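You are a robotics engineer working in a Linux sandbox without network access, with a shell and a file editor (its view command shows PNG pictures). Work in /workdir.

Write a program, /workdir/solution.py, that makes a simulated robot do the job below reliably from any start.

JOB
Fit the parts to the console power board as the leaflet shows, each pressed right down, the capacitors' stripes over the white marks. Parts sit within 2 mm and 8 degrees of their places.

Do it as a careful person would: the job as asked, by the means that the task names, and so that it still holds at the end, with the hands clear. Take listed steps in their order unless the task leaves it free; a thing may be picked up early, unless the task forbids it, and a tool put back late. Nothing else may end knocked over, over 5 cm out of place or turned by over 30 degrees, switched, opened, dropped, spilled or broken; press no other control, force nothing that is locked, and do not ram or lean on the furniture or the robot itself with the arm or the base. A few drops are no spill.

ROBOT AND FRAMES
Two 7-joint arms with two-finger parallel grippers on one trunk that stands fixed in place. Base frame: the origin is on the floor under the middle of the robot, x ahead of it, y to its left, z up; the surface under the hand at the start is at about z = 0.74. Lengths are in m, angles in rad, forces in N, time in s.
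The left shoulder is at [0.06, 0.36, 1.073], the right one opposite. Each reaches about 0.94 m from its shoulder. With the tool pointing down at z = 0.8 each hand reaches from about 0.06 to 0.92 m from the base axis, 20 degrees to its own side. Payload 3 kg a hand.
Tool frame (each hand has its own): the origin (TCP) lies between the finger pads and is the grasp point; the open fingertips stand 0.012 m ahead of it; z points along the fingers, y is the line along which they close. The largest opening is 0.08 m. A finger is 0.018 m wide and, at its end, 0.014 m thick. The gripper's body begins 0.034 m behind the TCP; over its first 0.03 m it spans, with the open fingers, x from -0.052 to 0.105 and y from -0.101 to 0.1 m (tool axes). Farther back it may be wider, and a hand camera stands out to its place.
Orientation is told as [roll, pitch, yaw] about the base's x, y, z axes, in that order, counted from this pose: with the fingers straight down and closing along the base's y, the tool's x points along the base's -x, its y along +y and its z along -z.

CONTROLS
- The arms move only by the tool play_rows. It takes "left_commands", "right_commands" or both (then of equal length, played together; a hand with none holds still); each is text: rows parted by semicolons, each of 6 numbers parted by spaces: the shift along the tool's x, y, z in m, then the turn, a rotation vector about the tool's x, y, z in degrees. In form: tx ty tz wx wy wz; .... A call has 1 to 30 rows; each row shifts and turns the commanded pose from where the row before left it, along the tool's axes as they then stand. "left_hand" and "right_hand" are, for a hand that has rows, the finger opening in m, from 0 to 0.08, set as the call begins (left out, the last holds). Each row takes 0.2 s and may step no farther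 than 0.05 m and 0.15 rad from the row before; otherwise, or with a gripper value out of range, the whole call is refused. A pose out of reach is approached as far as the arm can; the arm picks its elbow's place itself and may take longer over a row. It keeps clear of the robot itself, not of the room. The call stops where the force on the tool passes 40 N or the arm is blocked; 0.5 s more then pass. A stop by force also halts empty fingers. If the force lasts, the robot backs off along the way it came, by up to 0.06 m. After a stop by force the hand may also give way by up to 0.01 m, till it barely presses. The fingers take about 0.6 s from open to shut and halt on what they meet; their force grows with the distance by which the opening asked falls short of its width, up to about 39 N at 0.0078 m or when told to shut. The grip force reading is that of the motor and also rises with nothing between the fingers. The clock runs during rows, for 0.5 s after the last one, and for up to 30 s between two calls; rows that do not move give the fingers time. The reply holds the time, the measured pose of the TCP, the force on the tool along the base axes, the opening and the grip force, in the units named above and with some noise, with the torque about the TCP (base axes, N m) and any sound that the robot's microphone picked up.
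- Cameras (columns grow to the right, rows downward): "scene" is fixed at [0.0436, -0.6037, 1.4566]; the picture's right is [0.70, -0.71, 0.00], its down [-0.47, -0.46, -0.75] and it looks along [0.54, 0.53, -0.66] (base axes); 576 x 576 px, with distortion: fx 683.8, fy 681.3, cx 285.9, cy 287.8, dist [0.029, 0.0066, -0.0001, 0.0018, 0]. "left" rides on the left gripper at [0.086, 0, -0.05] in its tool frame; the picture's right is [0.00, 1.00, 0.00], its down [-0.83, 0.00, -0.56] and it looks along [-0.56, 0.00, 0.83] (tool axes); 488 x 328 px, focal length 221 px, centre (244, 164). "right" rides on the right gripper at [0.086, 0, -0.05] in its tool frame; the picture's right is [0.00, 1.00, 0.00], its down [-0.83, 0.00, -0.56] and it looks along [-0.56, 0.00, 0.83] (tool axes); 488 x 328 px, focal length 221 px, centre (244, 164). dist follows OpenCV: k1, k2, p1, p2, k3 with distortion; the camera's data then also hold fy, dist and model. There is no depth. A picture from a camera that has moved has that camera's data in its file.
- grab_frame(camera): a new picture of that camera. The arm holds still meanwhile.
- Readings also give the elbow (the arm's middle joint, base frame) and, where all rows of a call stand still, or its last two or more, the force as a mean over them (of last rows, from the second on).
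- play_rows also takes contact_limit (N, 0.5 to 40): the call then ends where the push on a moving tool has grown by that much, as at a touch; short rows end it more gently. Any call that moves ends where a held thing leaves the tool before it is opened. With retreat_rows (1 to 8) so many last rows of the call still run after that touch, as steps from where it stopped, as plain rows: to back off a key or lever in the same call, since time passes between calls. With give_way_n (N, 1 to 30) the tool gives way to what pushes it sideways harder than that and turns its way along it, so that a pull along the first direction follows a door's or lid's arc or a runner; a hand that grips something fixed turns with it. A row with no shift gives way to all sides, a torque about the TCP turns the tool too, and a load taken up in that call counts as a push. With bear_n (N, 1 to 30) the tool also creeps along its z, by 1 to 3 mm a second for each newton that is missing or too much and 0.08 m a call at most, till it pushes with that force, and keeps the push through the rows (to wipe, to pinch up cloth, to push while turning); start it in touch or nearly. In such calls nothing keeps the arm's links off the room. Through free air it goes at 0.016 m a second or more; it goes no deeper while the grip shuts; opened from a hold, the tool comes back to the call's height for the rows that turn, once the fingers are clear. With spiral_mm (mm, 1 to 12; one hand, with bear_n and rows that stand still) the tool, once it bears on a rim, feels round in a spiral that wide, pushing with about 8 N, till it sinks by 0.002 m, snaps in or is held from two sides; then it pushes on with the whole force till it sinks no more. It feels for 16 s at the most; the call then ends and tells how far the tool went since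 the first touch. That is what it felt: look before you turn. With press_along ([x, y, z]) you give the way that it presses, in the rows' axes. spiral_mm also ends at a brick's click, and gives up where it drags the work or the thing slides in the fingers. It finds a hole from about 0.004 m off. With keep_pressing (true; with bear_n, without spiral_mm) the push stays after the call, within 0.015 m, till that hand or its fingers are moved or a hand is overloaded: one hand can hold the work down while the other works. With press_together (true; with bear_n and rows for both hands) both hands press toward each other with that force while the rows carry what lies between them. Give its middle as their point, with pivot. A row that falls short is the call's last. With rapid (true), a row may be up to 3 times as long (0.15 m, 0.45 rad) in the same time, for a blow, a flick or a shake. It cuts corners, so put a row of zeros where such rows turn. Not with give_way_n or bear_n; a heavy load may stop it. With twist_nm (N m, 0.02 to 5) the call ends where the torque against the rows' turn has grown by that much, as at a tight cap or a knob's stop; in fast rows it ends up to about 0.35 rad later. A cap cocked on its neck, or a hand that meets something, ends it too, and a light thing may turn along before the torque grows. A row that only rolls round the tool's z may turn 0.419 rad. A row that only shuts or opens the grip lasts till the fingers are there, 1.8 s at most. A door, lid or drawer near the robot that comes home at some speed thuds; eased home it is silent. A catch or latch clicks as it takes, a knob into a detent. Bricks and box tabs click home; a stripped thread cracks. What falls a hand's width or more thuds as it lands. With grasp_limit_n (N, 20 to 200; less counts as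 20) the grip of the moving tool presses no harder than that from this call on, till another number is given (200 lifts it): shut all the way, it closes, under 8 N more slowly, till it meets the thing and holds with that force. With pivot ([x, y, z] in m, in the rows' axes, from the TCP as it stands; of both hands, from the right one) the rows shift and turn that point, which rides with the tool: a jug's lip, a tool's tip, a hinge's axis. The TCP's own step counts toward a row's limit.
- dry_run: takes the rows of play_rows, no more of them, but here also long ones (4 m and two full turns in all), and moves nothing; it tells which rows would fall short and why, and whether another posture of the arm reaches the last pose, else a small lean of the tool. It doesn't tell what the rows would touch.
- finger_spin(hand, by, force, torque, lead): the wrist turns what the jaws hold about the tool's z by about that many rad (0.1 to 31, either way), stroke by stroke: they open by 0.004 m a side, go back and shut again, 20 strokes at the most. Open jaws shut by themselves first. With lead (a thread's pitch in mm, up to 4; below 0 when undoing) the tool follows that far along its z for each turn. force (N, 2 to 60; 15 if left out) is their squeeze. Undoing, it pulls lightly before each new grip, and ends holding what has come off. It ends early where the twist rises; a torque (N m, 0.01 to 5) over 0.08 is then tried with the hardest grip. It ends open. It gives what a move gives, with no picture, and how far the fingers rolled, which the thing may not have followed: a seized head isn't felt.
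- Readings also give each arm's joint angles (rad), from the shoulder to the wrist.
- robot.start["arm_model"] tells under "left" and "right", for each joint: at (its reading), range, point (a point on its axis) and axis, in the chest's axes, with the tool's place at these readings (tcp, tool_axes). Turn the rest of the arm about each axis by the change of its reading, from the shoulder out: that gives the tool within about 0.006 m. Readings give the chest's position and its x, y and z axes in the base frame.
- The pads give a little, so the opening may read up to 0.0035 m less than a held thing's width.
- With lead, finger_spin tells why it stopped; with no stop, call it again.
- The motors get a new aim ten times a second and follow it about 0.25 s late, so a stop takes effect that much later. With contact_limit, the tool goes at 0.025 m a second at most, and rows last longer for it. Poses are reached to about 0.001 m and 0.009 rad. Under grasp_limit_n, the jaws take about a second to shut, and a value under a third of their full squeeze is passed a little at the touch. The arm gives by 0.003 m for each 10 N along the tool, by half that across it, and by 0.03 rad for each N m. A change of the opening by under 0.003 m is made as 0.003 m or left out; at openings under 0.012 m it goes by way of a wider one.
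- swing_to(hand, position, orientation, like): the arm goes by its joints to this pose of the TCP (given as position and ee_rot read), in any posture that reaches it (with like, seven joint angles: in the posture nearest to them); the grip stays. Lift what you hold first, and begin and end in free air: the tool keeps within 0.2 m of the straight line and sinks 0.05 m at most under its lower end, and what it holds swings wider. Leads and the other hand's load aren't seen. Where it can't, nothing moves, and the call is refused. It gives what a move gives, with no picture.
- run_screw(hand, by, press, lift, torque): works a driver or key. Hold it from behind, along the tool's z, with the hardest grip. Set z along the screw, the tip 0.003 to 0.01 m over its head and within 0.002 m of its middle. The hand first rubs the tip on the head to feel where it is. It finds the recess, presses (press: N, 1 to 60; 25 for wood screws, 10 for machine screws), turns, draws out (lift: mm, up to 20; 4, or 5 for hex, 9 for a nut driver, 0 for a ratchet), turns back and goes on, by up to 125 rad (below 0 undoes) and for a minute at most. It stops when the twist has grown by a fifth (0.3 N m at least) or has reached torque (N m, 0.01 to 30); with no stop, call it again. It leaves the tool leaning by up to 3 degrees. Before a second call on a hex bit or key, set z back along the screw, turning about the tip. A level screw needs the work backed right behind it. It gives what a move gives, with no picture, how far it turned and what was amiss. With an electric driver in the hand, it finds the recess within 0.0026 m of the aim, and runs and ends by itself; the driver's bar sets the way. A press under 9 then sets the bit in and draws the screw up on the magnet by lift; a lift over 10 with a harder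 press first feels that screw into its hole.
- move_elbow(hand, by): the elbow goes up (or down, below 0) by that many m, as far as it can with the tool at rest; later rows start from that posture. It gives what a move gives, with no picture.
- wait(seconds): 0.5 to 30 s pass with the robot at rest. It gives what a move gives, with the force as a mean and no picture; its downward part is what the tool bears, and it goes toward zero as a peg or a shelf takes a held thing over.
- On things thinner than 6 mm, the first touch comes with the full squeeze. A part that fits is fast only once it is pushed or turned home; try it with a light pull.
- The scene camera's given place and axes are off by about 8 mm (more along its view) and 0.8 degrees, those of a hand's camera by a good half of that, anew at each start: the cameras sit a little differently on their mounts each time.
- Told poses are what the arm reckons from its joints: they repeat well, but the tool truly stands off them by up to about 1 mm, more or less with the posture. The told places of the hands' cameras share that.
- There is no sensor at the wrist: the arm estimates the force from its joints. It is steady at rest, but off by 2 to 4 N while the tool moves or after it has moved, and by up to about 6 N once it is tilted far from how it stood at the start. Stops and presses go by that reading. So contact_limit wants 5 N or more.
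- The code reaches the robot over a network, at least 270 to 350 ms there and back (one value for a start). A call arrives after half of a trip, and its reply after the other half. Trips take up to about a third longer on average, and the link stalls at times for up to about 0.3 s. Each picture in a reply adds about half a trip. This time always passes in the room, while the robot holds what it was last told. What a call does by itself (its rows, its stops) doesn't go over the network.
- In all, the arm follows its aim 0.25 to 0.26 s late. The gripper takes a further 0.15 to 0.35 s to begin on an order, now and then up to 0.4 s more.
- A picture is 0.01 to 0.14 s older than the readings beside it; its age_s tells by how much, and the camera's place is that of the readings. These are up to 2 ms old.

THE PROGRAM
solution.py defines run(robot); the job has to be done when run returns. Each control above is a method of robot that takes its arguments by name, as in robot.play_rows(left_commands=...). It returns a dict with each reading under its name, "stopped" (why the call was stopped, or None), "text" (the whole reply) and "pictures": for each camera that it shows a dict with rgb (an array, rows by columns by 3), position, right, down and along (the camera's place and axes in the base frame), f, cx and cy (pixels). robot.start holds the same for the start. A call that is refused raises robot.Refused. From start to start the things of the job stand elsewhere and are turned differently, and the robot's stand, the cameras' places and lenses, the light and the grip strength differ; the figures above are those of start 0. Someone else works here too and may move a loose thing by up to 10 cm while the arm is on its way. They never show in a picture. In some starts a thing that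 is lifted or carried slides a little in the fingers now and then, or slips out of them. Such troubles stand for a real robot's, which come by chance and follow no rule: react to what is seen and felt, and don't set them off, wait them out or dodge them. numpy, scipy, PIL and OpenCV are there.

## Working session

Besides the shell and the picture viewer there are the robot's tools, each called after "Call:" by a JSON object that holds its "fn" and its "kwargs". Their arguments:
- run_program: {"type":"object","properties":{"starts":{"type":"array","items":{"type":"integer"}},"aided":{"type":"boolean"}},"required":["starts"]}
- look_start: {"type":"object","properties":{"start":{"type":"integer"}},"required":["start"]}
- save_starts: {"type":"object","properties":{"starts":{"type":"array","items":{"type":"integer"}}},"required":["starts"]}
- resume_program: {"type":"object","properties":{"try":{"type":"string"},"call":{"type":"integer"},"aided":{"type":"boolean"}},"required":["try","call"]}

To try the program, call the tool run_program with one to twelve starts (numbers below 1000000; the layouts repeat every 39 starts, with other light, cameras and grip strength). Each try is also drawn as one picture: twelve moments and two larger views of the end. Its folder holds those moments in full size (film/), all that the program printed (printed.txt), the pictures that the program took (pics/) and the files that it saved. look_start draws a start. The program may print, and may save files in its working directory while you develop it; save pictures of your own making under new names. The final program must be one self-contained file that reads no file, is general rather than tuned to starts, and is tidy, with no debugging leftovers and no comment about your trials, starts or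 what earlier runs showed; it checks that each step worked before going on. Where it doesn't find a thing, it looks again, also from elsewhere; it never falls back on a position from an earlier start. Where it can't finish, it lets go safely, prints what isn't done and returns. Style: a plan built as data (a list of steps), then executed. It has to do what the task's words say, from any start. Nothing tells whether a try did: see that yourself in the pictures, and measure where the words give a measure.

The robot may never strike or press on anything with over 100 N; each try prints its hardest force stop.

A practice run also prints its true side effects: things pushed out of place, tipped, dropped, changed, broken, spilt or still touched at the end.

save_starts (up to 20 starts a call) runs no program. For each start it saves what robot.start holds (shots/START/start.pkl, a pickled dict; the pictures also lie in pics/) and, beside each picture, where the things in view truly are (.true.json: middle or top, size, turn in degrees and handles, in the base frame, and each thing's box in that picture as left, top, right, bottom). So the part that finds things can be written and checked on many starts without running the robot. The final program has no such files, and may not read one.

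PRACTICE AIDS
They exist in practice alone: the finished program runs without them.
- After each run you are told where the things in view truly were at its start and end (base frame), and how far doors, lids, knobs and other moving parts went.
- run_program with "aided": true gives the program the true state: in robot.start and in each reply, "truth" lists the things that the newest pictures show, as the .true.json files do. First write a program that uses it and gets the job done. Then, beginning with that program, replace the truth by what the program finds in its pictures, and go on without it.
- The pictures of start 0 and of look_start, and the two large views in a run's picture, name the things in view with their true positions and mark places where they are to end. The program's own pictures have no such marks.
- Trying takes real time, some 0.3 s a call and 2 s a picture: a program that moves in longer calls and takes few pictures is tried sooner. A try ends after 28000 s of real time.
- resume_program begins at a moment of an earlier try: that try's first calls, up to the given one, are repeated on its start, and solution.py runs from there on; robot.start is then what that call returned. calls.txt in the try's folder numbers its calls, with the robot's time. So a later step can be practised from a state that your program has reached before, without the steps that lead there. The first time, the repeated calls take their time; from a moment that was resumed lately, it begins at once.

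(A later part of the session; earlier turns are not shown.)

```bash
cd /workdir && cat src/00_head.py src/10_geom.py src/60_solids.py src/65_arms.py
```

```text
"""Fit the thirteen parts to the console power board in the order of the leaflet.

Poses are 4 x 4 matrices in the base frame, in metres; the shape tables are in millimetres.
A part's own frame has its origin in the middle of the underside of its body, z up (the pins
point along -z), and x and y along the board's x and y when it is fitted.
"""
import itertools
from contextlib import suppress
from dataclasses import dataclass, replace
from functools import cache

import cv2
import numpy as np
from scipy.optimize import least_squares
from scipy.spatial.transform import Rotation

MM = 1e-3
HANDS = ("left", "right")
OTHER = {"left": "right", "right": "left"}
SIDE = {"left": 1.0, "right": -1.0}
X, Y, Z = np.eye(3)


# ---------------------------------------------------------------------------------- geometry

FINGERS_DOWN = np.diag([-1.0, 1.0, -1.0])


def pose(position=(0, 0, 0), rotation=None):
    T = np.eye(4)
    T[:3, 3] = position
    if rotation is not None:
        T[:3, :3] = rotation
    return T


def inverse(T):
    return pose(-T[:3, :3].T @ T[:3, 3], T[:3, :3].T)


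def apply(T, points):
    return np.asarray(points) @ T[:3, :3].T + T[:3, 3]


def turn(axis, degrees):
    """Rotation matrix about a unit axis."""
    return cv2.Rodrigues(np.asarray(axis, float) * np.radians(degrees))[0]


def from_vector(v):
    """Pose from a shift and a rotation vector."""
    return pose(v[:3], cv2.Rodrigues(np.array(v[3:], float))[0])


def to_vector(T):
    return np.r_[T[:3, 3], Rotation.from_matrix(T[:3, :3]).as_rotvec()]


def angle_between(A, B):
    """Angle in degrees between the orientations of two poses."""
    return np.degrees(np.arccos(np.clip((np.sum(A[:3, :3] * B[:3, :3]) - 1) / 2, -1, 1)))


def distance(A, B):
    return np.linalg.norm(A[:3, 3] - B[:3, 3])


def shifted(T, shift):
    """The pose moved along the base axes."""
    return pose(T[:3, 3] + shift, T[:3, :3])


def frame(z, x):
    """Rotation with this z axis and its x axis as near to x as can be."""
    z = np.asarray(z, float) / np.linalg.norm(z)
    x = np.asarray(x, float) - np.dot(x, z) * z
    x /= np.linalg.norm(x)
    return np.column_stack([x, np.cross(z, x), z])


def pointing(yaw=0.0, pitch=0.0):
    """Tool orientation: fingers down, pitched (camera up is positive), then yawed."""
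    return turn(Z, yaw) @ turn(Y, pitch) @ FINGERS_DOWN


def between(A, B, share):
    """The pose at that share of the straight way from A to B."""
    spin = Rotation.from_matrix(A[:3, :3].T @ B[:3, :3]).as_rotvec()
    return pose(A[:3, 3] + share * (B[:3, 3] - A[:3, 3]), A[:3, :3] @ cv2.Rodrigues(share * spin)[0])


# --------------------------------------------------------------------------------- clearances

FAR = 30 * MM


@dataclass
class Solids:
    """Boxes, and cylinders about their own z axis, for checking clearances."""
    centres: np.ndarray
    axes: np.ndarray
    halves: np.ndarray
    round: np.ndarray

    def __add__(self, other):
        return Solids(*(np.concatenate(pair) for pair in zip(vars(self).values(), vars(other).values())))

    def __getitem__(self, index):
        return Solids(*(column[index] for column in vars(self).values()))

    def at(self, poses):
        """The solids at one pose, or at each of several."""
        poses = np.reshape(poses, (-1, 1, 4, 4))
        centres = (poses[..., :3, :3] @ self.centres[..., None])[..., 0] + poses[..., :3, 3]
        return Solids(centres.reshape(-1, 3), (poses[..., :3, :3] @ self.axes).reshape(-1, 3, 3),
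                      np.tile(self.halves, (len(poses), 1)), np.tile(self.round, len(poses)))

    def extent(self, direction):
        """The least and the greatest reach of all the solids along a direction."""
        middles, spans = self.centres @ direction, self.reach(np.reshape(direction, (1, 3)))[:, 0]
        return np.min(middles - spans), np.max(middles + spans)

    def reach(self, directions):
        """How far each solid reaches from its centre along each of its directions."""
        spans = np.abs(directions @ self.axes) * self.halves[:, None]
        return np.where(self.round[:, None], np.hypot(spans[..., 0], spans[..., 1]) + spans[..., 2], spans.sum(-1))


def solid(x, y, z, round=False):
    """One solid from its extents in mm; a side given as one number reaches that far both ways."""
    ends = np.array([(-side, side) if np.isscalar(side) else side for side in (x, y, z)]) * MM
    return Solids(ends.mean(1)[None], np.eye(3)[None], np.diff(ends).T / 2, np.array([round]))


NOTHING = solid(0, 0, 0)[:0]


def gaps(moving, poses, fixed, far=FAR):
    """For each pose of the moving solids, a lower bound of their distance to the fixed ones, `far` at most."""
    placed = moving.at(poses)
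    if not len(placed.round):
        return np.zeros(0)
    spans = placed.reach(np.eye(3))
    low, high = (placed.centres - spans).min(0) - far, (placed.centres + spans).max(0) + far
    fixed = fixed[np.all(np.abs(fixed.centres - (low + high) / 2) < fixed.reach(np.eye(3)) + (high - low) / 2, 1)]
    result = np.full(len(placed.round), far)
    apart = np.abs(placed.centres[:, None] - fixed.centres)
    apart -= spans[:, None] + fixed.reach(np.eye(3))
    first, second = np.nonzero(apart.max(-1) < far)
    for start in range(0, len(first), 4000):
        a, b = placed[first[start:start + 4000]], fixed[second[start:start + 4000]]
        offset = (b.centres - a.centres)[:, None]
        own, other = a.axes.transpose(0, 2, 1), b.axes.transpose(0, 2, 1)
        radial = [offset - np.sum(offset * axes[:, 2:], -1, keepdims=True) * axes[:, 2:] for axes in (own, other)]
        directions = np.concatenate([own, other, *radial, np.cross(own[:, :, None], other[:, None]).reshape(-1, 9, 3)], 1)
        length = np.linalg.norm(directions, axis=-1)
        spaces = np.abs(np.sum(directions * offset, -1)) - a.reach(directions) - b.reach(directions)
        spaces = np.where(length > 1e-4, spaces / np.maximum(length, 1e-4), -1)
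        np.minimum.at(result, first[start:start + 4000], spaces.max(1))
    return result.reshape(-1, len(moving.round)).min(1)


HAND_BODY = (solid(21, 101, (-97, -34)) + solid((-52, -22), 15, (-80, -45))
             + solid((72, 106), 15, (-78, -47)) + solid((20, 75), 15, (-88, -58))
             + solid(45, 45, (-230, -97), round=True) + solid(22, 101, (-140, -97)))


@cache
def finger_solids(opening, narrowest=None, spare=0.0):
    """The room that the fingers take at one opening, or on their way to a narrower one; `spare` widens them."""
    outer, inner = opening / MM / 2, (opening if narrowest is None else narrowest) / MM / 2
    fingers = NOTHING
    for side in (1, -1):
        for half, start, end, z in ((8.8, 0, 14.4, (-6, 12)), (9.5, 0, 20.3, (-16, -6)), (10.5, 6, 26, (-34, -16))):
            fingers += solid(half + spare / MM, sorted((side * (inner + start), side * (outer + end))), z)
    return fingers


@cache
def part_solids(name, with_pins=True):
    kind = KINDS[name]
    body = solid(kind.size[0] / 2, kind.size[1] / 2, (0, kind.size[2]), kind.round)
    bounds = np.abs(body.centres) + body.halves + 1e-6
    for flat in (solid(*sides) for sides in kind.flats):
        if np.any(np.abs(flat.centres) + flat.halves > bounds):
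            body += flat
    (x0, y0), (x1, y1) = np.min(kind.pins, 0) - 0.8, np.max(kind.pins, 0) + 0.8
    return body + solid((x0, x1), (y0, y1), (-PIN_LENGTH, 0)) if with_pins else body

# --------------------------------------------------------------------------------------- arms

OPEN = 0.08
CAMERA_PLACE = np.array([0.086, 0.0, -0.05])
CAMERA_AXIS = np.array([-0.5625, 0.0, 0.8268])


class Trouble(Exception):
    """A step did not go as planned."""


class Chain:
    """The joints of one arm, to tell beforehand what it can reach."""

    def __init__(self, model, chest):
        self.zero = np.array(model["at"])
        self.low, self.high = np.transpose(model["range"])
        self.low[3] = 0.5
        self.points = apply(chest, model["point"])
        self.axes = np.array(model["axis"]) @ chest[:3, :3].T
        self.axes /= np.linalg.norm(self.axes, axis=1, keepdims=True)
        self.home = chest @ pose(model["tcp"], frame(model["tool_axes"][2], model["tool_axes"][0]))

    def forward(self, joints):
        """The tool's pose and its Jacobian."""
        R, shift = np.eye(3), np.zeros(3)
        axes, points = np.empty((2, 7, 3))
        for i, angle in enumerate(joints - self.zero):
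            axes[i], points[i] = R @ self.axes[i], R @ self.points[i] + shift
            R = R @ cv2.Rodrigues(self.axes[i] * angle)[0]
            shift = points[i] - R @ self.points[i]
        T = pose(shift, R) @ self.home
        return T, np.vstack([np.cross(axes, T[:3, 3] - points).T, axes.T])

    def follow(self, joints, path):
        """The joint angles at the end of a path of poses, or None if the arm cannot follow it."""
        for goal in path:
            for _ in range(8):
                T, J = self.forward(joints)
                error = np.r_[goal[:3, 3] - T[:3, 3], cv2.Rodrigues(goal[:3, :3] @ T[:3, :3].T)[0].ravel()]
                if np.linalg.norm(error) < 4e-3:
                    break
                ease = np.clip(np.minimum(joints - self.low, self.high - joints) / 0.4, 0.15, 1)
                pull = -0.15 * joints * (np.arange(7) == 2)
                step = pull + ease * (J.T @ np.linalg.solve((J * ease) @ J.T + 2e-4 * np.eye(6), error - J @ pull))
                joints = np.clip(joints + step / max(1, np.abs(step).max() / 0.5), self.low + 0.06, self.high - 0.06)
            else:
                return None
        return joints

    def strain(self, joints):
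        """From 0 in an easy posture to about 1 at the end of a joint's range."""
        room = np.minimum(joints - self.low, self.high - joints) / np.r_[np.full(6, 0.5), 0.25]
        return np.sum(np.clip(1 - room, 0, 1) ** 2) + max(0.0, abs(joints[2]) - 0.8)


def yaw_and_lean(T):
    """A tool's orientation as a turn about the vertical (degrees) and a lean (rotation vector)."""
    axis = np.cross(-Z, T[:3, 2])
    lean = axis * np.arctan2(np.linalg.norm(axis), -T[2, 2]) / max(np.linalg.norm(axis), 1e-9)
    level = cv2.Rodrigues(-lean)[0] @ T[:3, :3] @ FINGERS_DOWN
    return np.degrees(np.arctan2(level[1, 0], level[0, 0])), lean


def nearest_turn(angle, near):
    return near + (angle - near + 180) % 360 - 180


def yaw_change(start, goal):
    return nearest_turn(yaw_and_lean(goal)[0] - yaw_and_lean(start)[0], 0)


def straight(start, goal, stride=0.035, twist=7.0):
    """Poses along the straight way to a goal, the start left out."""
    count = int(max(1, np.ceil(distance(start, goal) / stride), np.ceil(angle_between(start, goal) / twist)))
    return [between(start, goal, (i + 1) / count) for i in range(count)]


def sweep(start, goal, yaw, stride=0.035, twist=7.0):
    """Poses along the straight way to a goal on which the tool turns by that many degrees about the vertical."""
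    (first, lean), (_, last_lean) = yaw_and_lean(start), yaw_and_lean(goal)
    turning = np.hypot(yaw, np.degrees(np.linalg.norm(last_lean - lean)))
    count = int(max(1, np.ceil(distance(start, goal) / stride), np.ceil(turning / twist)))
    return [pose(start[:3, 3] + share * (goal[:3, 3] - start[:3, 3]),
                 cv2.Rodrigues(lean + share * (last_lean - lean))[0] @ pointing(first + share * yaw))
            for share in np.arange(1, count + 1) / count]


class Arm:
    """One arm: its newest readings, its aim, its camera's calibration and what it holds."""

    def __init__(self, hand, start):
        self.hand = hand
        self.side = SIDE[hand]
        self.chain = Chain(start["arm_model"][hand], pose(start["chest position"], np.transpose(start["chest axes"])))
        self.park = pose((0.50, 0.45 * self.side, 1.01), pointing())
        self.offset = np.zeros(3)   # of the tool from where the readings put it
        self.card = None
        self.load = None            # the part that it holds, posed in the tool frame
        self.span = OPEN            # the opening at which the fingers met that part
        self.misses = 0             # moves that went wrong since it took that part
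        self.mishaps = []           # poses at which a move went wrong
        self.read(start)
        self.aim = self.tool
        picture = start["pictures"][hand]
        self.eye = inverse(self.tool) @ pose(picture["position"], frame(picture["along"], picture["right"]))
        self.rest = self.chain.follow(self.joints, straight(self.tool, self.park))

    def read(self, reply):
        rotation = Rotation.from_euler("xyz", reply[f"{self.hand}_ee_rot"]).as_matrix() @ FINGERS_DOWN
        self.tool = pose(reply[f"{self.hand}_position"] + self.offset, rotation)
        self.joints = np.array(reply[f"{self.hand}_joint angles"])
        self.opening = reply[f"{self.hand}_opening"]
        self.force = np.array(reply[f"{self.hand}_contact_force"])

    def solids(self):
        """The hand with its load, in the tool frame."""
        hand = HAND_BODY + finger_solids(self.opening)
        return hand + part_solids(self.load.name).at(self.load.pose) if self.load else hand

    def bearing(self, T):
        x, y, _ = T[:3, 3] - self.chain.points[0]
        return np.degrees(np.arctan2(y, x))

    def ways_round(self, joints, start, goal):
        """The turns about the vertical by which the tool can get to a goal, easiest first: (strain, degrees, joints)."""
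        short, ways = yaw_change(start, goal), []
        for yaw in (short, short - np.copysign(360, short)):
            wrist = joints[6] + self.side * np.radians(yaw - self.bearing(goal) + self.bearing(start))
            if self.chain.low[6] - 0.8 < wrist < self.chain.high[6] + 0.8:
                end = self.chain.follow(joints, sweep(start, goal, yaw, 0.12, 25))
                ways += [] if end is None else [(self.chain.strain(end), yaw, end)]
        return sorted(ways, key=lambda way: way[0] + 0.0005 * abs(way[1]))

    def strain_at(self, goal):
        """How awkward a pose is for this arm; infinite if it is out of reach or too far on the other's side."""
        across = -self.side * apply(goal, -0.1 * Z)[1]
        if across > 0.22:
            return np.inf
        joints = self.rest.copy()
        joints[0] -= self.side * np.radians(self.bearing(goal) - self.bearing(self.park))
        ways = self.ways_round(joints, self.chain.forward(joints)[0], goal)
        return ways[0][0] + 2 * max(0.0, across) if ways else np.inf

    def bad_luck(self, goal):
        """How often something went wrong at about this pose."""
        return sum(distance(T, goal) < 0.075 and angle_between(T, goal) < 11 for T in self.mishaps)

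    def rows(self, path):
        """A path from the present aim in the robot's notation."""
        steps = (to_vector(inverse(last) @ goal) for last, goal in zip([self.aim, *path], path))
        text = "; ".join(" ".join(f"{value:.6f}" for value in (*step[:3], *np.degrees(step[3:]))) for step in steps)
        return {f"{self.hand}_commands": text}


class Rig:
    """The robot: moves along lists of poses, works the fingers and takes pictures."""

    def __init__(self, robot):
        self.robot = robot
        self.arms = {hand: Arm(hand, robot.start) for hand in HANDS}
        self.missing = None         # the name of a part that went missing, and where it was last known to be

    def other(self, arm):
        return self.arms[OTHER[arm.hand]]

    def take(self, reply):
        for arm in self.arms.values():
            arm.read(reply)
            if distance(arm.tool, arm.aim) > 6 * MM or angle_between(arm.tool, arm.aim) > 2.5:
                arm.aim = arm.tool
        for arm in self.arms.values():
            if arm.load and arm.opening < 0.5 * arm.span:
                self.missing = arm.load.name, arm.tool[:3, 3]
                arm.load, arm.aim = None, arm.tool
                raise Trouble(f"the part slipped out of the {arm.hand} hand")
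        return reply

    def play(self, arm, path, opening=None, **options):
        """Send the tool through the poses, one row each, and return the last reply."""
        if opening is not None:
            options[f"{arm.hand}_hand"] = float(np.clip(opening, 0, OPEN))
        for first in range(0, len(path), 30):
            rows, arm.aim = arm.rows(path[first:first + 30]), path[first:first + 30][-1]
            try:
                reply = self.take(self.robot.play_rows(**rows, **options))
            except self.robot.Refused as refusal:
                arm.aim = arm.tool
                raise Trouble(f"the robot refused a move: {refusal}") from refusal
            if reply["stopped"] or "bear_n" in options or arm.aim is arm.tool:
                arm.aim = arm.tool
                break
        return reply

    def can_follow(self, arm, path):
        text = self.robot.dry_run(**arm.rows(path[::-int(np.ceil(len(path) / 30))][::-1]))["text"]
        if text != "every row is in reach": trace("  dry:", text[text.find("("):][:150])  # DBG
        return "would" not in text

    def unwind(self, arm):
        """Bring an arm that stands at its parking place back into its easy posture."""
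        if np.abs(arm.joints - arm.rest).max() > 0.35:
            with suppress(self.robot.Refused):
                self.take(self.robot.swing_to(hand=arm.hand, position=list(arm.park[:3, 3]), orientation=[0, 0, 0],
                                              like=list(arm.rest)))
                arm.aim = arm.tool

    def move(self, arm, path, opening=None, **options):
        """Follow a path through free air and make sure that the tool got to its end."""
        reply = self.play(arm, [*path, path[-1]], opening, **options)
        if reply["stopped"]:
            raise Trouble(f"the {arm.hand} arm was stopped: {reply['stopped']}")
        if distance(arm.tool, path[-1]) > 6 * MM or angle_between(arm.tool, path[-1]) > 2.5:
            raise Trouble(f"the {arm.hand} arm fell short of its goal")

    def slide(self, arm, goal, stride=0.01, **options):
        self.move(arm, straight(arm.aim, goal, stride), **options)

    def settle(self, arm, goal):
        """Take out what friction in the joints has left between the tool and a pose close by."""
        for _ in range(2):
            if distance(arm.tool, goal) > 0.6 * MM or angle_between(arm.tool, goal) > 0.5:
                before = to_vector(inverse(goal) @ arm.tool)  # DBG
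                arm.aim = arm.tool
                self.play(arm, [goal])
                trace("    settle", before * [1e3, 1e3, 1e3, 57, 57, 57], to_vector(inverse(goal) @ arm.tool) * [1e3, 1e3, 1e3, 57, 57, 57])  # DBG

    def grip(self, arm, opening):
        """Set the fingers and wait until they are there."""
        self.play(arm, [arm.aim] * 5, opening)

    def look(self, arm, even_out=True):
        picture = self.robot.grab_frame(camera=arm.hand)["pictures"][arm.hand]
        view = View(arm.hand, picture["rgb"], np.array([picture["f"], picture["cx"], picture["cy"]]),
                    arm.tool @ arm.eye, arm.tool, arm.opening)
        view.hidden = finger_nearness(view, view.tool, view.opening)
        if arm.card is not None:
            view.colours = balanced(view.rgb, arm.card, even_out)
        return view


def viewpoint(target, away, rotation):
    """The tool pose, so turned, at which its camera looks straight at a point from that far away."""
    return pose(target - rotation @ (CAMERA_PLACE + away * CAMERA_AXIS), rotation)
```

```bash
cd /workdir && cat src/70_bench.py
```

```text
# ---------------------------------------------------------------------------------- the bench

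PAD_BOXES = [((x - width / 2, x + width / 2), (y - depth / 2, y + depth / 2), (0, 9)) for (x, y), (width, depth) in PADS]
MAT_BOX, TICKET_BOX = (330, 150, (-8, 0)), ((-319, -241), (143, 148), (0, 47))
TRAY_SOLIDS = sum((solid(*sides) for sides in PAD_BOXES + [MAT_BOX, TICKET_BOX]), solid(900, (-178, 600), (-40, -8)))
TRAY_SHAPE = Shape([face for sides in PAD_BOXES for face in box(*sides, "pad")] + box(*MAT_BOX, "pad", top="mat")
                   + box(*TICKET_BOX, "other") + box((-462, 500), (-173, 330), (-9, -8), "table"))
BOARD_SOLIDS = solid(119, 69, (-18, 1))
BOARD_SHAPE = Shape(box(112, 63, (-1, 0), "board") + box(121, 71, (-18, -8), "other") + box(116, 66, (-8, -1), "other"))
LEAFLET_LEAN = pose(rotation=turn(X, -20))
LEAFLET_SOLIDS = (solid(210, (0, 6), (0, 282)).at(LEAFLET_LEAN) + solid(210, (0, 193), (0, 8))
                  + solid(210, (-30, 0), (0, 282)).at(pose(193 * MM * Y, turn(X, 20))))
SURE = 40.0                     # the lead from which it is clear which way round a part is
LEAFLET_SHAPE = Shape(prism(0, [(-3, 0), (195, 0), (96, 268)], -212, 212, "other"))


@dataclass(eq=False)
class Part:
    """A part: its kind, and its pose in the frame of the base or of the tool that holds it."""
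    name: str
    pose: np.ndarray
    gain: float = 0.0           # the area (mm2) that it explains in a picture
    share: float = 0.0          # the same as a share of its outline
    merit: float = 0.0          # the gain over all pictures, the pins counting fourfold
    end_lead: float = 0.0       # by how much all pictures so far favour it over itself upside down
    spin_lead: float = 0.0      # and over itself turned about its own axis
    planted: bool = False       # it stands with its pins in the holes of a pad

    @property
    def middle(self):
        return apply(self.pose, KINDS[self.name].middle)

    @property
    def credible(self):
        return self.gain > 15 and self.share > 0.45 * KINDS[self.name].distinct

    @property
    def standing(self):
        """How it compares with other explanations of the same spot; a part is likely to stand on its own pad."""
        return 1.3 * self.gain + 10 if self.planted else self.gain


def fitted_part(part, views, **options):
    """The part at the pose near its present one that fits the pictures best."""
    kind = KINDS[part.name]
    T, areas = fit_shape(kind.shape, part.pose, views, **options)
    gain, cover = areas.sum(0)
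    pins = sum(sign * compare(piece, T, view, steps=False, whole=kind.shape)[0][0]
               for sign, piece in ((1, kind.shape), (-1, kind.body)) for view in views)
    return replace(part, pose=T, gain=gain / max(1, np.count_nonzero(areas[:, 1])), share=gain / max(cover, 1.0),
                   merit=gain + 3 * pins)


def refined(part, views, **options):
    return fitted_part(part, views, stages=(1, 0.5, 0, 0, 0), **options)


def best_turned(part, rotations, views, **options):
    """The part that fits the pictures best after one of these turns about its middle, told in its own axes."""
    kind = KINDS[part.name]
    poses = [part.pose @ pose(kind.middle - rotation @ kind.middle, rotation) for rotation in rotations]
    if len(poses) > 2:
        poses.sort(key=lambda T: -sum(compare(kind.shape, T, view, 0.7, False)[0][0] for view in views))
    return max((refined(replace(part, pose=T), views, **options) for T in poses[:2]), key=lambda rival: rival.merit)


def best_spun(part, views, **options):
    """The part as it is, or turned about its own axis if the views make up for its lead."""
    kind = KINDS[part.name]
    if kind.either_way:
        return replace(part, spin_lead=np.inf)
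    if kind.round:
        part = best_turned(part, [turn(Z, angle) for angle in range(-30, 31, 10)], views, **options)
    rival = best_turned(part, [turn(Z, angle) for angle in (range(60, 301, 15) if kind.round else [180])], views, **options)
    lead = part.merit - rival.merit + min(part.spin_lead, 2 * SURE)
    trace("    spin", round(part.merit), round(rival.merit), round(angle_between(part.pose, rival.pose)), "had", round(min(999, part.spin_lead)), "now", round(lead))  # DBG
    return replace(part if lead > 0 else rival, spin_lead=abs(lead))


def best_way_round(part, views, **options):
    """The part as it is, or turned in one of the ways that look nearly alike if the views make up for its leads."""
    part = best_spun(part, views, **options)
    flips = [turn(Z, angle) @ turn(X, 180) for angle in range(0, 360, 20 if KINDS[part.name].round else 180)]
    rival = best_turned(part, flips, views, **options)
    lead = part.merit - rival.merit + min(part.end_lead, 2 * SURE)
    trace("    ends", round(part.merit), round(rival.merit), "had", round(min(999, part.end_lead)), "now", round(lead))  # DBG
    if lead > 0:
        return replace(part, end_lead=lead)
    return best_spun(replace(rival, end_lead=-lead, spin_lead=0.0), views, **options)


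def align(guess, inner, outer, views, images, reach, swing=4.0):
    """The pose on the table at which the images are highest at `inner` points and lowest at `outer` ones."""
    for step, shift, twist, spin in ((6 * MM, reach, 2.0, swing), (2 * MM, 6 * MM, 0.8, 1.6), (0.7 * MM, 1.4 * MM, 0.25, 0.5)):
        shifts, yaws = (np.arange(-round(limit / unit), round(limit / unit) + 1) * unit
                        for limit, unit in ((shift, step), (spin, twist)))
        poses = guess @ np.array([pose((x, y, 0), turn(Z, yaw)) for yaw in yaws for x in shifts for y in shifts])
        scores = np.zeros(len(poses))
        for batch in np.array_split(np.arange(len(poses)), len(yaws)):
            sides = [points @ poses[batch, :3, :3].transpose(0, 2, 1) + poses[batch, None, :3, 3] for points in (inner, outer)]
            for view, image in zip(views, images):
                (high, seen), (low, also_seen) = (view.sample(image, points) for points in sides)
                scores[batch] += np.sum(np.tanh(high - low) * (seen & also_seen), 1)
        guess = poses[np.argmax(scores)]
    return guess


class Bench:
    """What is known of the things on the table."""

    def __init__(self, board):
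        self.board = board
        self.tray = board @ pose((0, -40 * MM, -BOARD_HEIGHT))
        self.leaflet = board @ pose((0, 118.5 * MM, -BOARD_HEIGHT - MAT_THICKNESS))
        self.leaflet_found = False
        self.loose = []
        self.fitted = []
        self.refuted = []           # kinds and points of parts that a closer look did not bear out

    def seat(self, place):
        """The pose of the part that belongs on a footprint."""
        return self.board @ pose((*np.array(PLACES[place][1]) * MM, 0))

    def fixtures(self):
        shifts = [0.0] if self.leaflet_found else [-0.12, 0.12]
        solids = (TRAY_SOLIDS.at(self.tray) + BOARD_SOLIDS.at(self.board)
                  + LEAFLET_SOLIDS.at([self.leaflet @ pose(shift * X) for shift in shifts]))
        for place in self.fitted:
            solids += part_solids(PLACES[place][0], False).at(self.seat(place))
        return solids

    def obstacles(self, *but):
        return sum((part_solids(part.name).at(part.pose) for part in self.loose if part not in but), self.fixtures())

    def locate_tray(self, views):
        """The tray, by its dark pads on the green mat."""
        sides = np.array([(1, 0), (-1, 0), (0, 1), (0, -1)])
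        inner, outer = (np.array([[*np.add(middle, side * (np.array(size) / 2 + margin)), height]
                                  for middle, size in PADS for side in sides]) * MM
                        for margin, height in ((-2, 9), (2, 0)))
        images = [-2.5 * blurred(view.colours[..., 1], 1.2) for view in views]
        self.tray = align(self.tray, inner, outer, views, images, 0.05)

    def locate_leaflet(self, views):
        """The leaflet, by its white margin."""
        inner, outer = (apply(LEAFLET_LEAN, np.array(
            [(side * (210 + margin), 0, height) for side in (-1, 1) for height in range(10, 150, 12)]
            + [(along, 0, 2 - margin) for along in range(-200, 201, 25)]) * MM) for margin in (-4, 4))
        images = [6 * np.log(blurred(view.rgb[..., 0] + np.float32(20), 0.8)) for view in views]
        self.leaflet = align(self.leaflet, inner, outer, views, images, 0.11)
        self.leaflet_found = True

    def locate_board(self, views):
        """The board, by the edge of its deep green."""
        edge = [((x, side * 63), (0, side)) for x in range(-100, 101, 10) for side in (1, -1)]
        edge += [((side * 112, y), (side, 0)) for y in range(-50, 51, 6) for side in (1, -1)]
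        inner, outer = (np.array([[*np.add(point, np.multiply(out, margin)), 0] for point, out in edge]) * MM
                        for margin in (-3, 3))
        images = [blurred(3 * np.log((view.colours[..., 1] + 0.1) / (view.colours[..., 0] + 0.1)), 1.0) for view in views]
        self.board = align(self.board, inner, outer, views, images, 0.11, 20)

    def track_board(self, view):
        """Follow the board, which gives a little to every press, by the free footprints in a view.

        Returns False if footprints should show there and none does."""
        marks, expected = [], 0
        for place in PLACES.keys() - self.fitted:
            centre = np.array(PLACES[place][1]) * MM
            half = (np.array(KINDS[PLACES[place][0]].size[:2]) / 2 + 3) * MM
            grid = [[*(centre + half * share), 0] for share in itertools.product((-0.7, 0, 0.7), repeat=2)]
            away = np.linalg.norm(self.seat(place)[:3, 3] - view.camera[:3, 3])
            if away < 0.22 and view.sample(view.ground, apply(self.board, grid))[1].sum() >= 5:
                offset, score = match_print(view, self.board, centre, half, 8 * MM, 0.35 * MM)
                expected += 1
                marks += [(*centre, *offset, 0.25 * MM * (away / 0.12) ** 2)] if score > 0.55 else []
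                trace("      mark", place, offset * 1e3, round(score, 2), round(away, 2))  # DBG
        if not marks or len(marks) < expected / 3:
            return not expected
        x, y, dx, dy, spread = np.transpose(sorted(marks))

        def errors(v):
            return np.r_[(v[0] - v[2] * y - dx) / spread, (v[1] + v[2] * x - dy) / spread, v / (4 * MM, 4 * MM, 0.01)]

        u, v, angle = least_squares(errors, [np.median(dx), np.median(dy), 0], loss="soft_l1", x_scale=(MM, MM, 0.01)).x
        self.board = self.board @ pose((u, v, 0), turn(Z, np.degrees(angle)))
        trace("  board moved", np.array([u * 1e3, v * 1e3, np.degrees(angle)]), len(marks))  # DBG
        return True

    def backdrop(self, view):
        """Note in a view what it shows where no loose part lies, and what may hide one."""
        things = [(TRAY_SHAPE, self.tray), (BOARD_SHAPE, self.board), (LEAFLET_SHAPE, self.leaflet)]
        things += [(KINDS[PLACES[place][0]].shape, self.seat(place)) for place in self.fitted]
        window = (0, 0, *view.rgb.shape[1::-1])
        ground, nearest = np.zeros(view.rgb.shape[:2], np.uint8), np.zeros(view.rgb.shape[:2], np.float32)
        for shape, T in things:
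            labels, nearness = draw(shape, inverse(view.camera) @ T, view.lens, window)
            codes = np.array([0] + [GROUNDS.index(name if name in GROUNDS else "other") for name in shape.materials], np.uint8)
            ground, nearest = np.where(nearness > nearest, codes[labels], ground), np.maximum(nearness, nearest)
        flat = np.isin(ground, [GROUNDS.index(name) for name in ("table", "mat", "board")])
        view.hidden = np.maximum(view.hidden, np.where(flat, 0, nearest / (1 + 4 * MM * nearest)))
        view.ground = ground.copy()
        view.ground[(ground == GROUNDS.index("board")) & (print_in_view(view, self.board) > 40)] = GROUNDS.index("other")
        for name, width in (("other", 7), ("pad", 3)):
            code = GROUNDS.index(name)
            view.ground[cv2.dilate((ground == code).astype(np.uint8), np.ones((width, width), np.uint8)) > 0] = code
        return view

    def levels(self, point, reach):
        """The heights of what a part may rest on within reach of a point."""
        spot = apply(inverse(self.tray), point)[:2]
        inside_mat = min(TRAY_HALF - np.abs(spot))
        inside_board = min(BOARD_HALF - np.abs(apply(inverse(self.board), point)[:2]))
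        inside_pad = max(min(np.array(size) * MM / 2 - np.abs(spot - np.array(middle) * MM)) for middle, size in PADS)
        choices = ((-MAT_THICKNESS, inside_mat < reach), (0.0, inside_mat > -reach and inside_board < reach),
                   (PAD_HEIGHT, inside_pad > -reach / 2), (BOARD_HEIGHT, inside_board > -reach))
        return [self.tray[2, 3] + height for height, possible in choices if possible]

    def is_safe(self, point, floor):
        """Whether a part that rests at that height can be slid to a point without tipping over an edge."""
        u, v, _ = apply(inverse(self.tray), point)
        inside_mat = min(TRAY_HALF - np.abs([u, v]))
        return abs(u) < 0.42 and -0.135 < v < 0.3 and (inside_mat > 8 * MM or floor < self.tray[2, 3] - 4 * MM)

    def oddities(self, views, centre, half):
        """Points of the table at which the views show something that is not accounted for."""
        step, heights = 2 * MM, (2 * MM, 9 * MM, 16 * MM)
        plain = [GROUNDS.index(name) for name in ("table", "mat", "pad")]
        total = np.zeros((len(heights), *(np.round(2 * half[::-1] / step).astype(int) + 1), 2), np.float32)
        for view in views:
            smooth = blurred(view.colours, 0.7)
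            odd = material_scores(smooth, view.ground == GROUNDS.index("pad"))[..., -1]
            ripple = blurred(np.abs(smooth[..., 1] - blurred(smooth[..., 1], 3)), 1.5)
            bare = cv2.erode((view.ground == GROUNDS.index("table")).astype(np.uint8), np.ones((9, 9), np.uint8))
            odd = np.maximum(odd, bare * np.minimum(4 * ripple, 0.6))
            for part in self.loose:
                labels = draw(KINDS[part.name].shape, inverse(view.camera) @ part.pose, view.lens, (0, 0, *odd.shape[::-1]))[0]
                odd[cv2.dilate(labels, np.ones((7, 7), np.uint8)) > 0] = 0
            usable = np.isin(view.ground, plain) & (view.hidden * (view.camera[2, 3] - self.tray[2, 3] - 0.03) < 1)
            image = np.dstack([odd * usable, usable]).astype(np.float32)
            total += np.array([view.flat(image, self.tray @ pose(height * Z), centre, half, step) for height in heights])
        level = np.max([blurred(layer[..., 0] / np.maximum(layer[..., 1], 0.9), 2) for layer in total], 0)
        rows, columns = np.nonzero((level == cv2.dilate(level, np.ones((13, 13), np.uint8))) & (level > 0.2))
        order = np.argsort(-level[rows, columns])
        spots = np.column_stack([columns, rows])[order] * step + centre - half
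        return apply(self.tray, np.column_stack([spots, np.full(len(spots), 8 * MM)]))

    @staticmethod
    def best_views(views, point, count=4):
        """The nearest views that show a point and the space round it."""
        around = point + 12 * MM * np.array([X, Y, -X, -Y]) + 4 * MM * Z
        good = [view for view in views if view.sample(view.ground, around)[1].sum() >= 3]
        return sorted(good, key=lambda view: np.sum((view.camera[:3, 3] - point) ** 2) / (view.camera[2, 3] - point[2]))[:count]

    def planted(self, names, views, point, reach):
        """The parts, each in its likeliest turn, that could stand with their pins in a pad near a point."""
        parts = []
        for (middle, size), name in itertools.product(PADS, names):
            kind, top = KINDS[name], self.tray @ pose(np.array([*middle, 9]) * MM)
            yaws = [yaw for yaw in range(0, 180 if kind.either_way else 360, 90)
                    if np.allclose(np.roll(size, yaw // 90), np.add(kind.size[:2], 8), atol=0.5)]
            if yaws and np.linalg.norm((top[:3, 3] - point)[:2]) < reach + 5 * MM:
                on_pad = Shape(kind.faces + box(kind.size[0] / 2 + 4, kind.size[1] / 2 + 4, (-9, 0), "black"))
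                poses = [fit_shape(on_pad, top @ pose(rotation=turn(Z, yaw)), views, (3, 3, 0.1, 0.1, 0.1, 0.3),
                                   stages=(1.5, 1, 0.5, 0))[0] for yaw in yaws]
                *rivals, best = sorted((fitted_part(Part(name, T), views, stages=()) for T in poses), key=lambda part: part.merit)
                lead = best.merit - rivals[-1].merit if rivals else np.inf
                parts.append(replace(best, end_lead=np.inf, spin_lead=lead, planted=True))
        return parts

    def identify(self, names, views, point, reach):
        """The kind and pose of part that explains the views round a point best, or None."""
        fixed = self.fixtures()
        proposals = [Part(name, T) for _, name, T in propose(names, views, point[:2], reach, self.levels(point, reach))
                     if gaps(part_solids(name, False), T, fixed)[0] > -7 * MM]
        kinds = list(dict.fromkeys(part.name for part in proposals))
        tries = [part for kind, count in zip(kinds, (3, 2, 2, 1) if len(kinds) > 1 else (5,))
                 for part in [part for part in proposals if part.name == kind][:count]]
        rough = sorted((fitted_part(part, views, stages=(1.5, 1.5, 1, 0.5, 0)) for part in tries), key=lambda part: -part.gain)
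        found = [part for part in (refined(part, views) for part in rough[:2]) if self.can_rest(part)]
        return max(found + self.planted(names, views, point, reach), key=lambda part: part.standing, default=None)

    def can_rest(self, part):
        """Whether a part lies on the fixed things, neither deep inside them nor in the air."""
        fixed = self.fixtures()
        return (gaps(part_solids(part.name, False), part.pose, fixed)[0] > -5 * MM
                and gaps(part_solids(part.name), part.pose, fixed)[0] < 6 * MM)

    def clashes(self, part):
        """The loose parts that would share their room with this one."""
        body = part_solids(part.name, False)
        return [other for other in self.loose
                if gaps(body, part.pose, part_solids(other.name, False).at(other.pose))[0] < -4 * MM]

    def admit(self, part):
        """Count a part among the loose ones, unless it is doubtful or another explains its place better."""
        if part and part.credible and all(part.standing > rival.standing for rival in self.clashes(part)):
            self.loose = [other for other in self.loose if other not in self.clashes(part)] + [part]

    def discover(self, views, centre, half):
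        """Add the parts that the views show in a region of the tray's frame and that are not yet known."""
        for spot in self.oddities(views, np.asarray(centre), np.asarray(half)):
            near = self.best_views(views, spot)
            if near and all(np.linalg.norm((part.middle - spot)[:2]) > 16 * MM for part in self.loose):
                part = self.identify(self.wanted(), near, spot, 12 * MM)
                trace("  spot", spot * 1e3, len(near), part and (part.name, part.middle * 1e3, round(part.gain), round(part.share, 2), part.planted))  # DBG
                self.admit(part)

    def comb(self, name, views, centre, half):
        """Try one kind of part all over a region of the tray's frame, also where it would not stand out."""
        found, pitch = [], 0.06
        counts = np.ceil(2 * np.asarray(half) / pitch)
        for offset in itertools.product(*(np.arange(count) - (count - 1) / 2 for count in counts)):
            spot = apply(self.tray, (*(centre + pitch * np.array(offset)), BOARD_HEIGHT + 8 * MM))
            near = self.best_views(views, spot)
            part = self.identify([name], near, spot, pitch / 2) if len(near) > 1 else None
            if part and part.credible and not self.clashes(part) and not self.is_refuted(part):
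                found.append(part)
                trace("  combed", part.middle * 1e3, round(part.gain), round(part.share, 2))  # DBG
        self.admit(max(found, key=lambda part: part.gain, default=None))

    def is_refuted(self, part):
        return any(name == part.name and np.linalg.norm(point - part.middle) < 12 * MM for name, point in self.refuted)

    def review(self, views, target):
        """Check the parts round a target against new, close views; return the target as it now lies, or None."""
        point = target.middle
        self.loose = [part for part in self.loose if part is not target]
        for part in list(self.loose):
            near = self.best_views(views, part.middle)
            if near and np.linalg.norm(part.middle - point) < 0.08:
                fresh = fitted_part(part, near, stages=(1, 0.5, 0) if len(near) > 1 and not part.planted else ())
                self.loose.remove(part)
                self.loose += [fresh] if fresh.credible or (part.planted and fresh.gain > 0) else []
        near = self.best_views(views, point)
        if len(near) > 1:
            kept = fitted_part(Part(target.name, target.pose), near)
            options = [kept if self.can_rest(kept) else None, self.identify(self.wanted(), near, point, 7 * MM)]
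            self.admit(max(filter(None, options), key=lambda part: part.standing, default=None))
        self.discover(views, apply(inverse(self.tray), point)[:2], (0.09, 0.09))
        for part in self.candidates(target.name):
            near = self.best_views(views, part.middle)
            if np.linalg.norm(part.middle - point) < 25 * MM and len(near) > 1:
                self.loose.remove(part)
                if not part.planted:
                    swings = [turn(part.pose[2, :3], angle) for angle in range(0, 360, 90)]
                    part = best_way_round(best_turned(Part(part.name, part.pose), swings, near), near)
                trace("  review", part.name, part.middle * 1e3, part.pose[2, :3], round(part.gain), round(part.share, 2), part.planted, round(min(part.spin_lead, 999)))  # DBG
                self.loose.append(part)
                return part
        self.refuted.append((target.name, point))
        return None

    def candidates(self, name):
        """The loose parts of a kind, the most convincing first, and no more than there can be."""
        parts = sorted((part for part in self.loose if part.name == name), key=lambda part: -part.share)
        return parts[:sum(kind == name and place not in self.fitted for place, (kind, _) in PLACES.items())]

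    def wanted(self):
        """The kinds of the parts that are not yet fitted."""
        return list(dict.fromkeys(kind for place, (kind, _) in PLACES.items() if place not in self.fitted))
```

```bash
cd /workdir && cat src/20_models.py | head -200; cat rt.sh tr.sh; ls runs | tail -20; df -h . | tail -1; nproc
```

```text
# -------------------------------------------------------------------------- shapes of things

# Colour of each material beside the mat, and how much darker or brighter it may show.
MATERIALS = {
    "mat": ((0.78, 1.00, 0.75), 0.55, 1.2),
    "table": ((1.10, 1.10, 1.08), 0.6, 1.2),
    "black": ((0.50, 0.48, 0.49), 0.3, 1.4),
    "white": ((1.65, 1.60, 1.45), 0.5, 1.15),
    "metal": ((1.35, 1.33, 1.28), 0.5, 1.5),
    "pin": ((1.40, 1.35, 1.18), 0.55, 1.5),
    "mirror": ((1.10, 1.20, 1.05), 0.5, 1.6),
    "yellow": ((1.50, 1.22, 0.25), 0.5, 1.25),
    "gold": ((1.25, 1.10, 0.50), 0.5, 1.25),
    "red": ((1.35, 0.38, 0.35), 0.5, 1.25),
    "copper": ((1.05, 0.45, 0.15), 0.45, 1.3),
    "brown": ((1.15, 0.80, 0.50), 0.5, 1.2),
    "blue": ((0.35, 0.70, 1.25), 0.45, 1.25),
    "green": ((0.36, 0.80, 0.42), 0.45, 1.25),
    "stripe": ((1.30, 1.30, 1.20), 0.5, 1.25),
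    "white print": ((0.90, 0.88, 0.85), 0.5, 1.3),
    "gold print": ((0.75, 0.92, 0.45), 0.5, 1.25),
    "grey": ((1.00, 0.99, 0.94), 0.1, 2.2),
    "finger": ((1.30, 1.30, 1.30), 0.35, 1.5),
}
PIN_LENGTH = 7.0


def prism(axis, outline, low, high, material, top=None, smooth=False):
    """Faces of a convex prism; the outline runs anticlockwise in the two axes after `axis`.

    A face is (corners, material, group); the faces of a group are taken to shade alike."""
    outline = np.asarray(outline, float)
    lower, upper = (np.roll(np.column_stack([np.full(len(outline), h), outline]), axis, 1) for h in (low, high))
    faces = [(upper, top or material, None), (lower[::-1], material, None)]
    for i in range(len(outline)):
        corners = np.array([lower[i - 1], lower[i], upper[i], upper[i - 1]])
        faces.append((corners, material, "round" if smooth else None))
    return faces


def box(x, y, z, material, top=None):
    """Faces of a box; a side given as one number reaches that far both ways."""
    (x0, x1), (y0, y1), (z0, z1) = ((-s, s) if np.isscalar(s) else s for s in (x, y, z))
    return prism(2, [(x0, y0), (x1, y0), (x1, y1), (x0, y1)], z0, z1, material, top)


def ring(radius, count, centre=(0, 0)):
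    arc = 2 * np.pi * (np.arange(count) + 0.5) / count
    return np.add(centre, radius * np.column_stack([np.cos(arc), np.sin(arc)]))


def rounded(half_a, half_b, radius, centre=(0, 0)):
    corners = ring(radius * 1.03, 12)
    return corners + np.sign(corners) * (half_a - radius, half_b - radius) + centre


def sleeve_print(radius, middle, spread, low, high, material):
    """A patch on the side of an upright can, `spread` degrees to both sides of `middle`."""
    arc = np.radians(np.linspace(middle - spread, middle + spread, 7))
    rim = (radius + 0.1) * np.column_stack([np.cos(arc), np.sin(arc)])
    return [(np.array([[*a, low], [*b, low], [*b, high], [*a, high]]), material, f"print {middle}")
            for a, b in zip(rim, rim[1:])]


def can(radius, height, sleeve, stripe, text, second_line):
    band = sleeve_print(radius, -90, 32, 0.135 * height, height, stripe)
    fold = [(np.vstack([corners[[3, 2]], corners[[2, 3]] * (0.7, 0.7, 1)]) + 0.2 * Z, stripe, None) for corners, _, _ in band]
    lines = [face for middle in (0, 180) for spread, low in ((49, 0.58), (second_line, 0.41))
             for face in sleeve_print(radius, middle, spread, low * height, (low + 0.13) * height, text)]
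    return (prism(2, ring(radius, 24), 0, height, sleeve, smooth=True)
            + prism(2, ring(0.8 * radius, 12), height, height + 0.1, "mirror")[:1] + band + fold + lines)


class Shape:
    """Faces made ready for drawing."""

    def __init__(self, faces):
        self.corners = np.vstack([corners for corners, _, _ in faces]) * MM
        ends = np.cumsum([len(corners) for corners, _, _ in faces])
        self.spans = list(zip(np.r_[0, ends[:-1]], ends))
        normals = np.array([np.cross(c[1] - c[0], c[2] - c[1]) for c, _, _ in faces], float)
        self.normals = normals / np.linalg.norm(normals, axis=1, keepdims=True)
        self.anchors = self.corners[[first for first, _ in self.spans]]
        keys = [(material, group or tuple(np.round(normal, 1) + 0))
                for (_, material, group), normal in zip(faces, self.normals)]
        groups = list(dict.fromkeys(keys))
        self.labels = np.array([groups.index(key) + 1 for key in keys])
        self.materials = [material for material, _ in groups]


@dataclass
class Kind:
    """One kind of part: the size of its body, its pins and its looks."""
    size: tuple
    pins: tuple
    faces: list
    distinct: float                 # the share of its outline that it usually explains in a picture
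    round: bool = False
    either_way: bool = False        # it looks and fits the same after half a turn
    flats: tuple = None             # the boxes whose sides the fingers meet, closing along x and along y

    def __post_init__(self):
        self.flats = self.flats or ((self.size[0] / 2, self.size[1] / 2, (0, self.size[2])),) * 2
        legs = [(corners, material, "round") for pin in self.pins for corners, material, _ in
                prism(2, ring(0.8, 6, pin), 0.4 - PIN_LENGTH, 0, "pin")]
        self.shape, self.body = Shape(self.faces + legs), Shape(self.faces)
        self.middle = np.array([0, 0, self.size[2] / 2]) * MM


KINDS = {
    "output connector": Kind(
        (12, 26, 14), ((0, -8), (0, 0), (0, 8)),
        box(5.9, 12.7, (0, 14), "white") + box((5.9, 8), 3.8, (6, 11.5), "brown")
        + box(3.1, 10.5, (14, 14.1), "black")[:1], 0.55,
        flats=(((-6, 8), 3.8, (6, 11.5)), (6, 13, (0, 14)))),
    "mains connector": Kind(
        (18, 24, 16), ((5, -7), (5, 7), (-5, 0)),
        box(8.6, 11.6, (0, 15.7), "black") + box((-8.2, -4.2), 10.8, (15.7, 15.9), "white")[:1], 0.3),
    "film capacitor": Kind(
        (26, 11, 19), ((-11.25, 0), (11.25, 0)),
        box(13, 5.5, (0, 19), "yellow"), 0.6, either_way=True),
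    "disc varistor": Kind(
        (18, 6, 20), ((-5, 0), (5, 0)),
        prism(1, ring(9, 16, (11, 0)), -2, 2, "blue", smooth=True)
        + prism(1, ring(7.8, 16, (11, 0)), -3, 3, "blue", smooth=True)
        + box(7, 2, (0, 5), "blue"), 0.4,
        either_way=True, flats=((9, 2, (3, 15)), (6.5, 3, (5, 19)))),
    "bridge rectifier": Kind(
        (22, 6, 19), ((-7.5, 0), (-2.5, 0), (2.5, 0), (7.5, 0)),
        prism(1, [(0, -11), (15, -11), (19, -7), (19, 11), (0, 11)], -2.5, 2.5, "black")
        + box((-6.5, -0.5), 2.2, (18.9, 19.1), "red"), 0.12,
        flats=((11, 2.5, (0, 15)), (11, 2.5, (0, 19)))),
    "copper choke": Kind(
        (26, 20, 25), ((-9, -6.5), (-9, 6.5), (9, -6.5), (9, 6.5)),
        box(13, 10, (0, 2.5), "black") + box((-12, -9.5), 7, (2.5, 24), "black")
        + box((9.5, 12), 7, (2.5, 24), "black") + box(1.2, 10, (2.5, 25), "white")
        + prism(0, ring(9, 16, (0, 14)), -9.5, 9.5, "copper", smooth=True), 0.4,
        either_way=True, flats=((12, 7, (0, 24)), (2, 10, (0, 25)))),
    "transformer": Kind(
        (34, 30, 28), ((-13, -11), (-13, 11), (13, -5), (13, 5)),
        box(17, 15, (0, 3), "black") + prism(2, rounded(16, 10.5, 4), 3, 24, "red", smooth=True)
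        + box(6, 15, (3, 28), "yellow") + box((-13.5, -9), 6.5, (23.9, 24.1), "white"), 0.48,
        flats=((16, 7, (3, 24)), (6, 15, (0, 28)))),
    "small capacitor": Kind(
        (16, 16, 25), ((0, -3.75), (0, 3.75)),
        can(8, 25, "green", "gold", "gold print", 28), 0.2, round=True),
    "transistor heat sink": Kind(
        (36, 14, 32), ((-12.5, 0), (12.5, 0), (0, -4.5)),
        box(18, (-2, 1), (0, 32), "metal") + box(6, (-7, -2), (3, 19), "black")
        + [face for x in np.linspace(-17.3, 17.3, 7) for face in box((x - 0.7, x + 0.7), (1, 9), (0, 32), "metal")], 0.4,
        flats=((18, (-2, 9), (0, 32)), (18, (-7, 9), (0, 32)))),
    "large capacitor": Kind(
        (22, 22, 36), ((0, -5), (0, 5)),
        can(11, 36, "black", "stripe", "white print", 41), 0.22, round=True),
}

# The footprints printed on the board, from the middle of its upper face.
PLACES = {
    "J2": ("output connector", (99, 2)),
    "J1": ("mains connector", (-96, -34)),
    "C1": ("film capacitor", (-88, 40)),
    "RV1": ("disc varistor", (-90, 4)),
    "D1": ("bridge rectifier", (-44, 2)),
    "L1": ("copper choke", (-44, 38)),
    "T1": ("transformer", (26, -4)),
    "C4": ("small capacitor", (68, 36)),
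    "C5": ("small capacitor", (68, 2)),
    "C6": ("small capacitor", (68, -32)),
    "Q1": ("transistor heat sink", (12, 42)),
    "C2": ("large capacitor", (-54, -34)),
    "C3": ("large capacitor", (-16, -34)),
}


# The tray, from the middle of its mat: its foam pads (middle, size) and the ticket on it.
TRAY_HALF = np.array([0.33, 0.15])
MAT_THICKNESS, PAD_HEIGHT, BOARD_HEIGHT = 8 * MM, 9 * MM, 18 * MM
PADS = [((-280, 80), (32, 26)), ((-220, 80), (24, 24)), ((-160, 80), (34, 28)), ((160, 80), (24, 24)),
        ((220, 80), (19, 34)), ((-220, 10), (30, 30)), ((-160, 10), (22, 44)), ((160, 10), (42, 38)),
        ((220, 10), (30, 30)), ((-220, -60), (26, 14)), ((-160, -60), (24, 24)), ((160, -60), (30, 14)),
        ((220, -60), (34, 22))]
BOARD_HALF = np.array([0.119, 0.069])


def finger_shape(opening):
    """Both fingers in the tool frame."""
    tip = [(-6, -8.7), (9.3, -8.7), (12, -6), (12, 6), (9.3, 8.7), (-6, 8.7)]
    faces = []
    for side in (1, -1):
        gap = opening / MM / 2
        for low, high, material in ((0, 8.6, "black"), (8.6, 14.3, "finger")):
            faces += prism(1, tip, *sorted(side * (gap + y) for y in (low, high)), material)
        for outline, half in (([(19, -26), (26, -26), (14.5, -6), (8, -6)], 9.5),
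                              ([(13, -40), (26, -40), (26, -26), (13, -26)], 10.5)):
            faces += prism(0, ((np.array(outline) + (gap, 0)) * (side, 1))[::side], -half, half, "finger")
    return Shape(faces)

#!/bin/sh
# troubles of runs
for d in runs/$1*; do echo "== $d $(tail -1 $d/trace.txt | cut -c1-30)"; grep -E "TROUBLE|GAVE|search|combed|\] push|set down|inspect|Error|no view|board again|pressed again" $d/trace.txt | sed 's/np.float64//g; s/ cpu[0-9]*//' | cut -c1-${2:-120} | uniq -f2 | head -${3:-25}; done
#!/bin/sh
# tr.sh RUN [from] [count]
grep -v -E "spot|^  |^$" /workdir/runs/$1/trace.txt | sed -e 's/np.float64//g; s/array//g; s/ cpu[0-9]*//; s/  */ /g' | awk -v f=${2:-0} '{split(substr($1,2),a," "); if (a[1]+0>=f) print}' | head -${3:-40} | cut -c1-170
009_start4
010_start0
010_start4
011_start0
011_start4
012_start4
013_start0
013_start1
014_start2
014_start3
014_start5
014_start9
015_start11
015_start12
015_start13
015_start2
015_start3
015_start5
015_start7
015_start9
/dev/vda        252G  3.4G   78G   5% /
2
```

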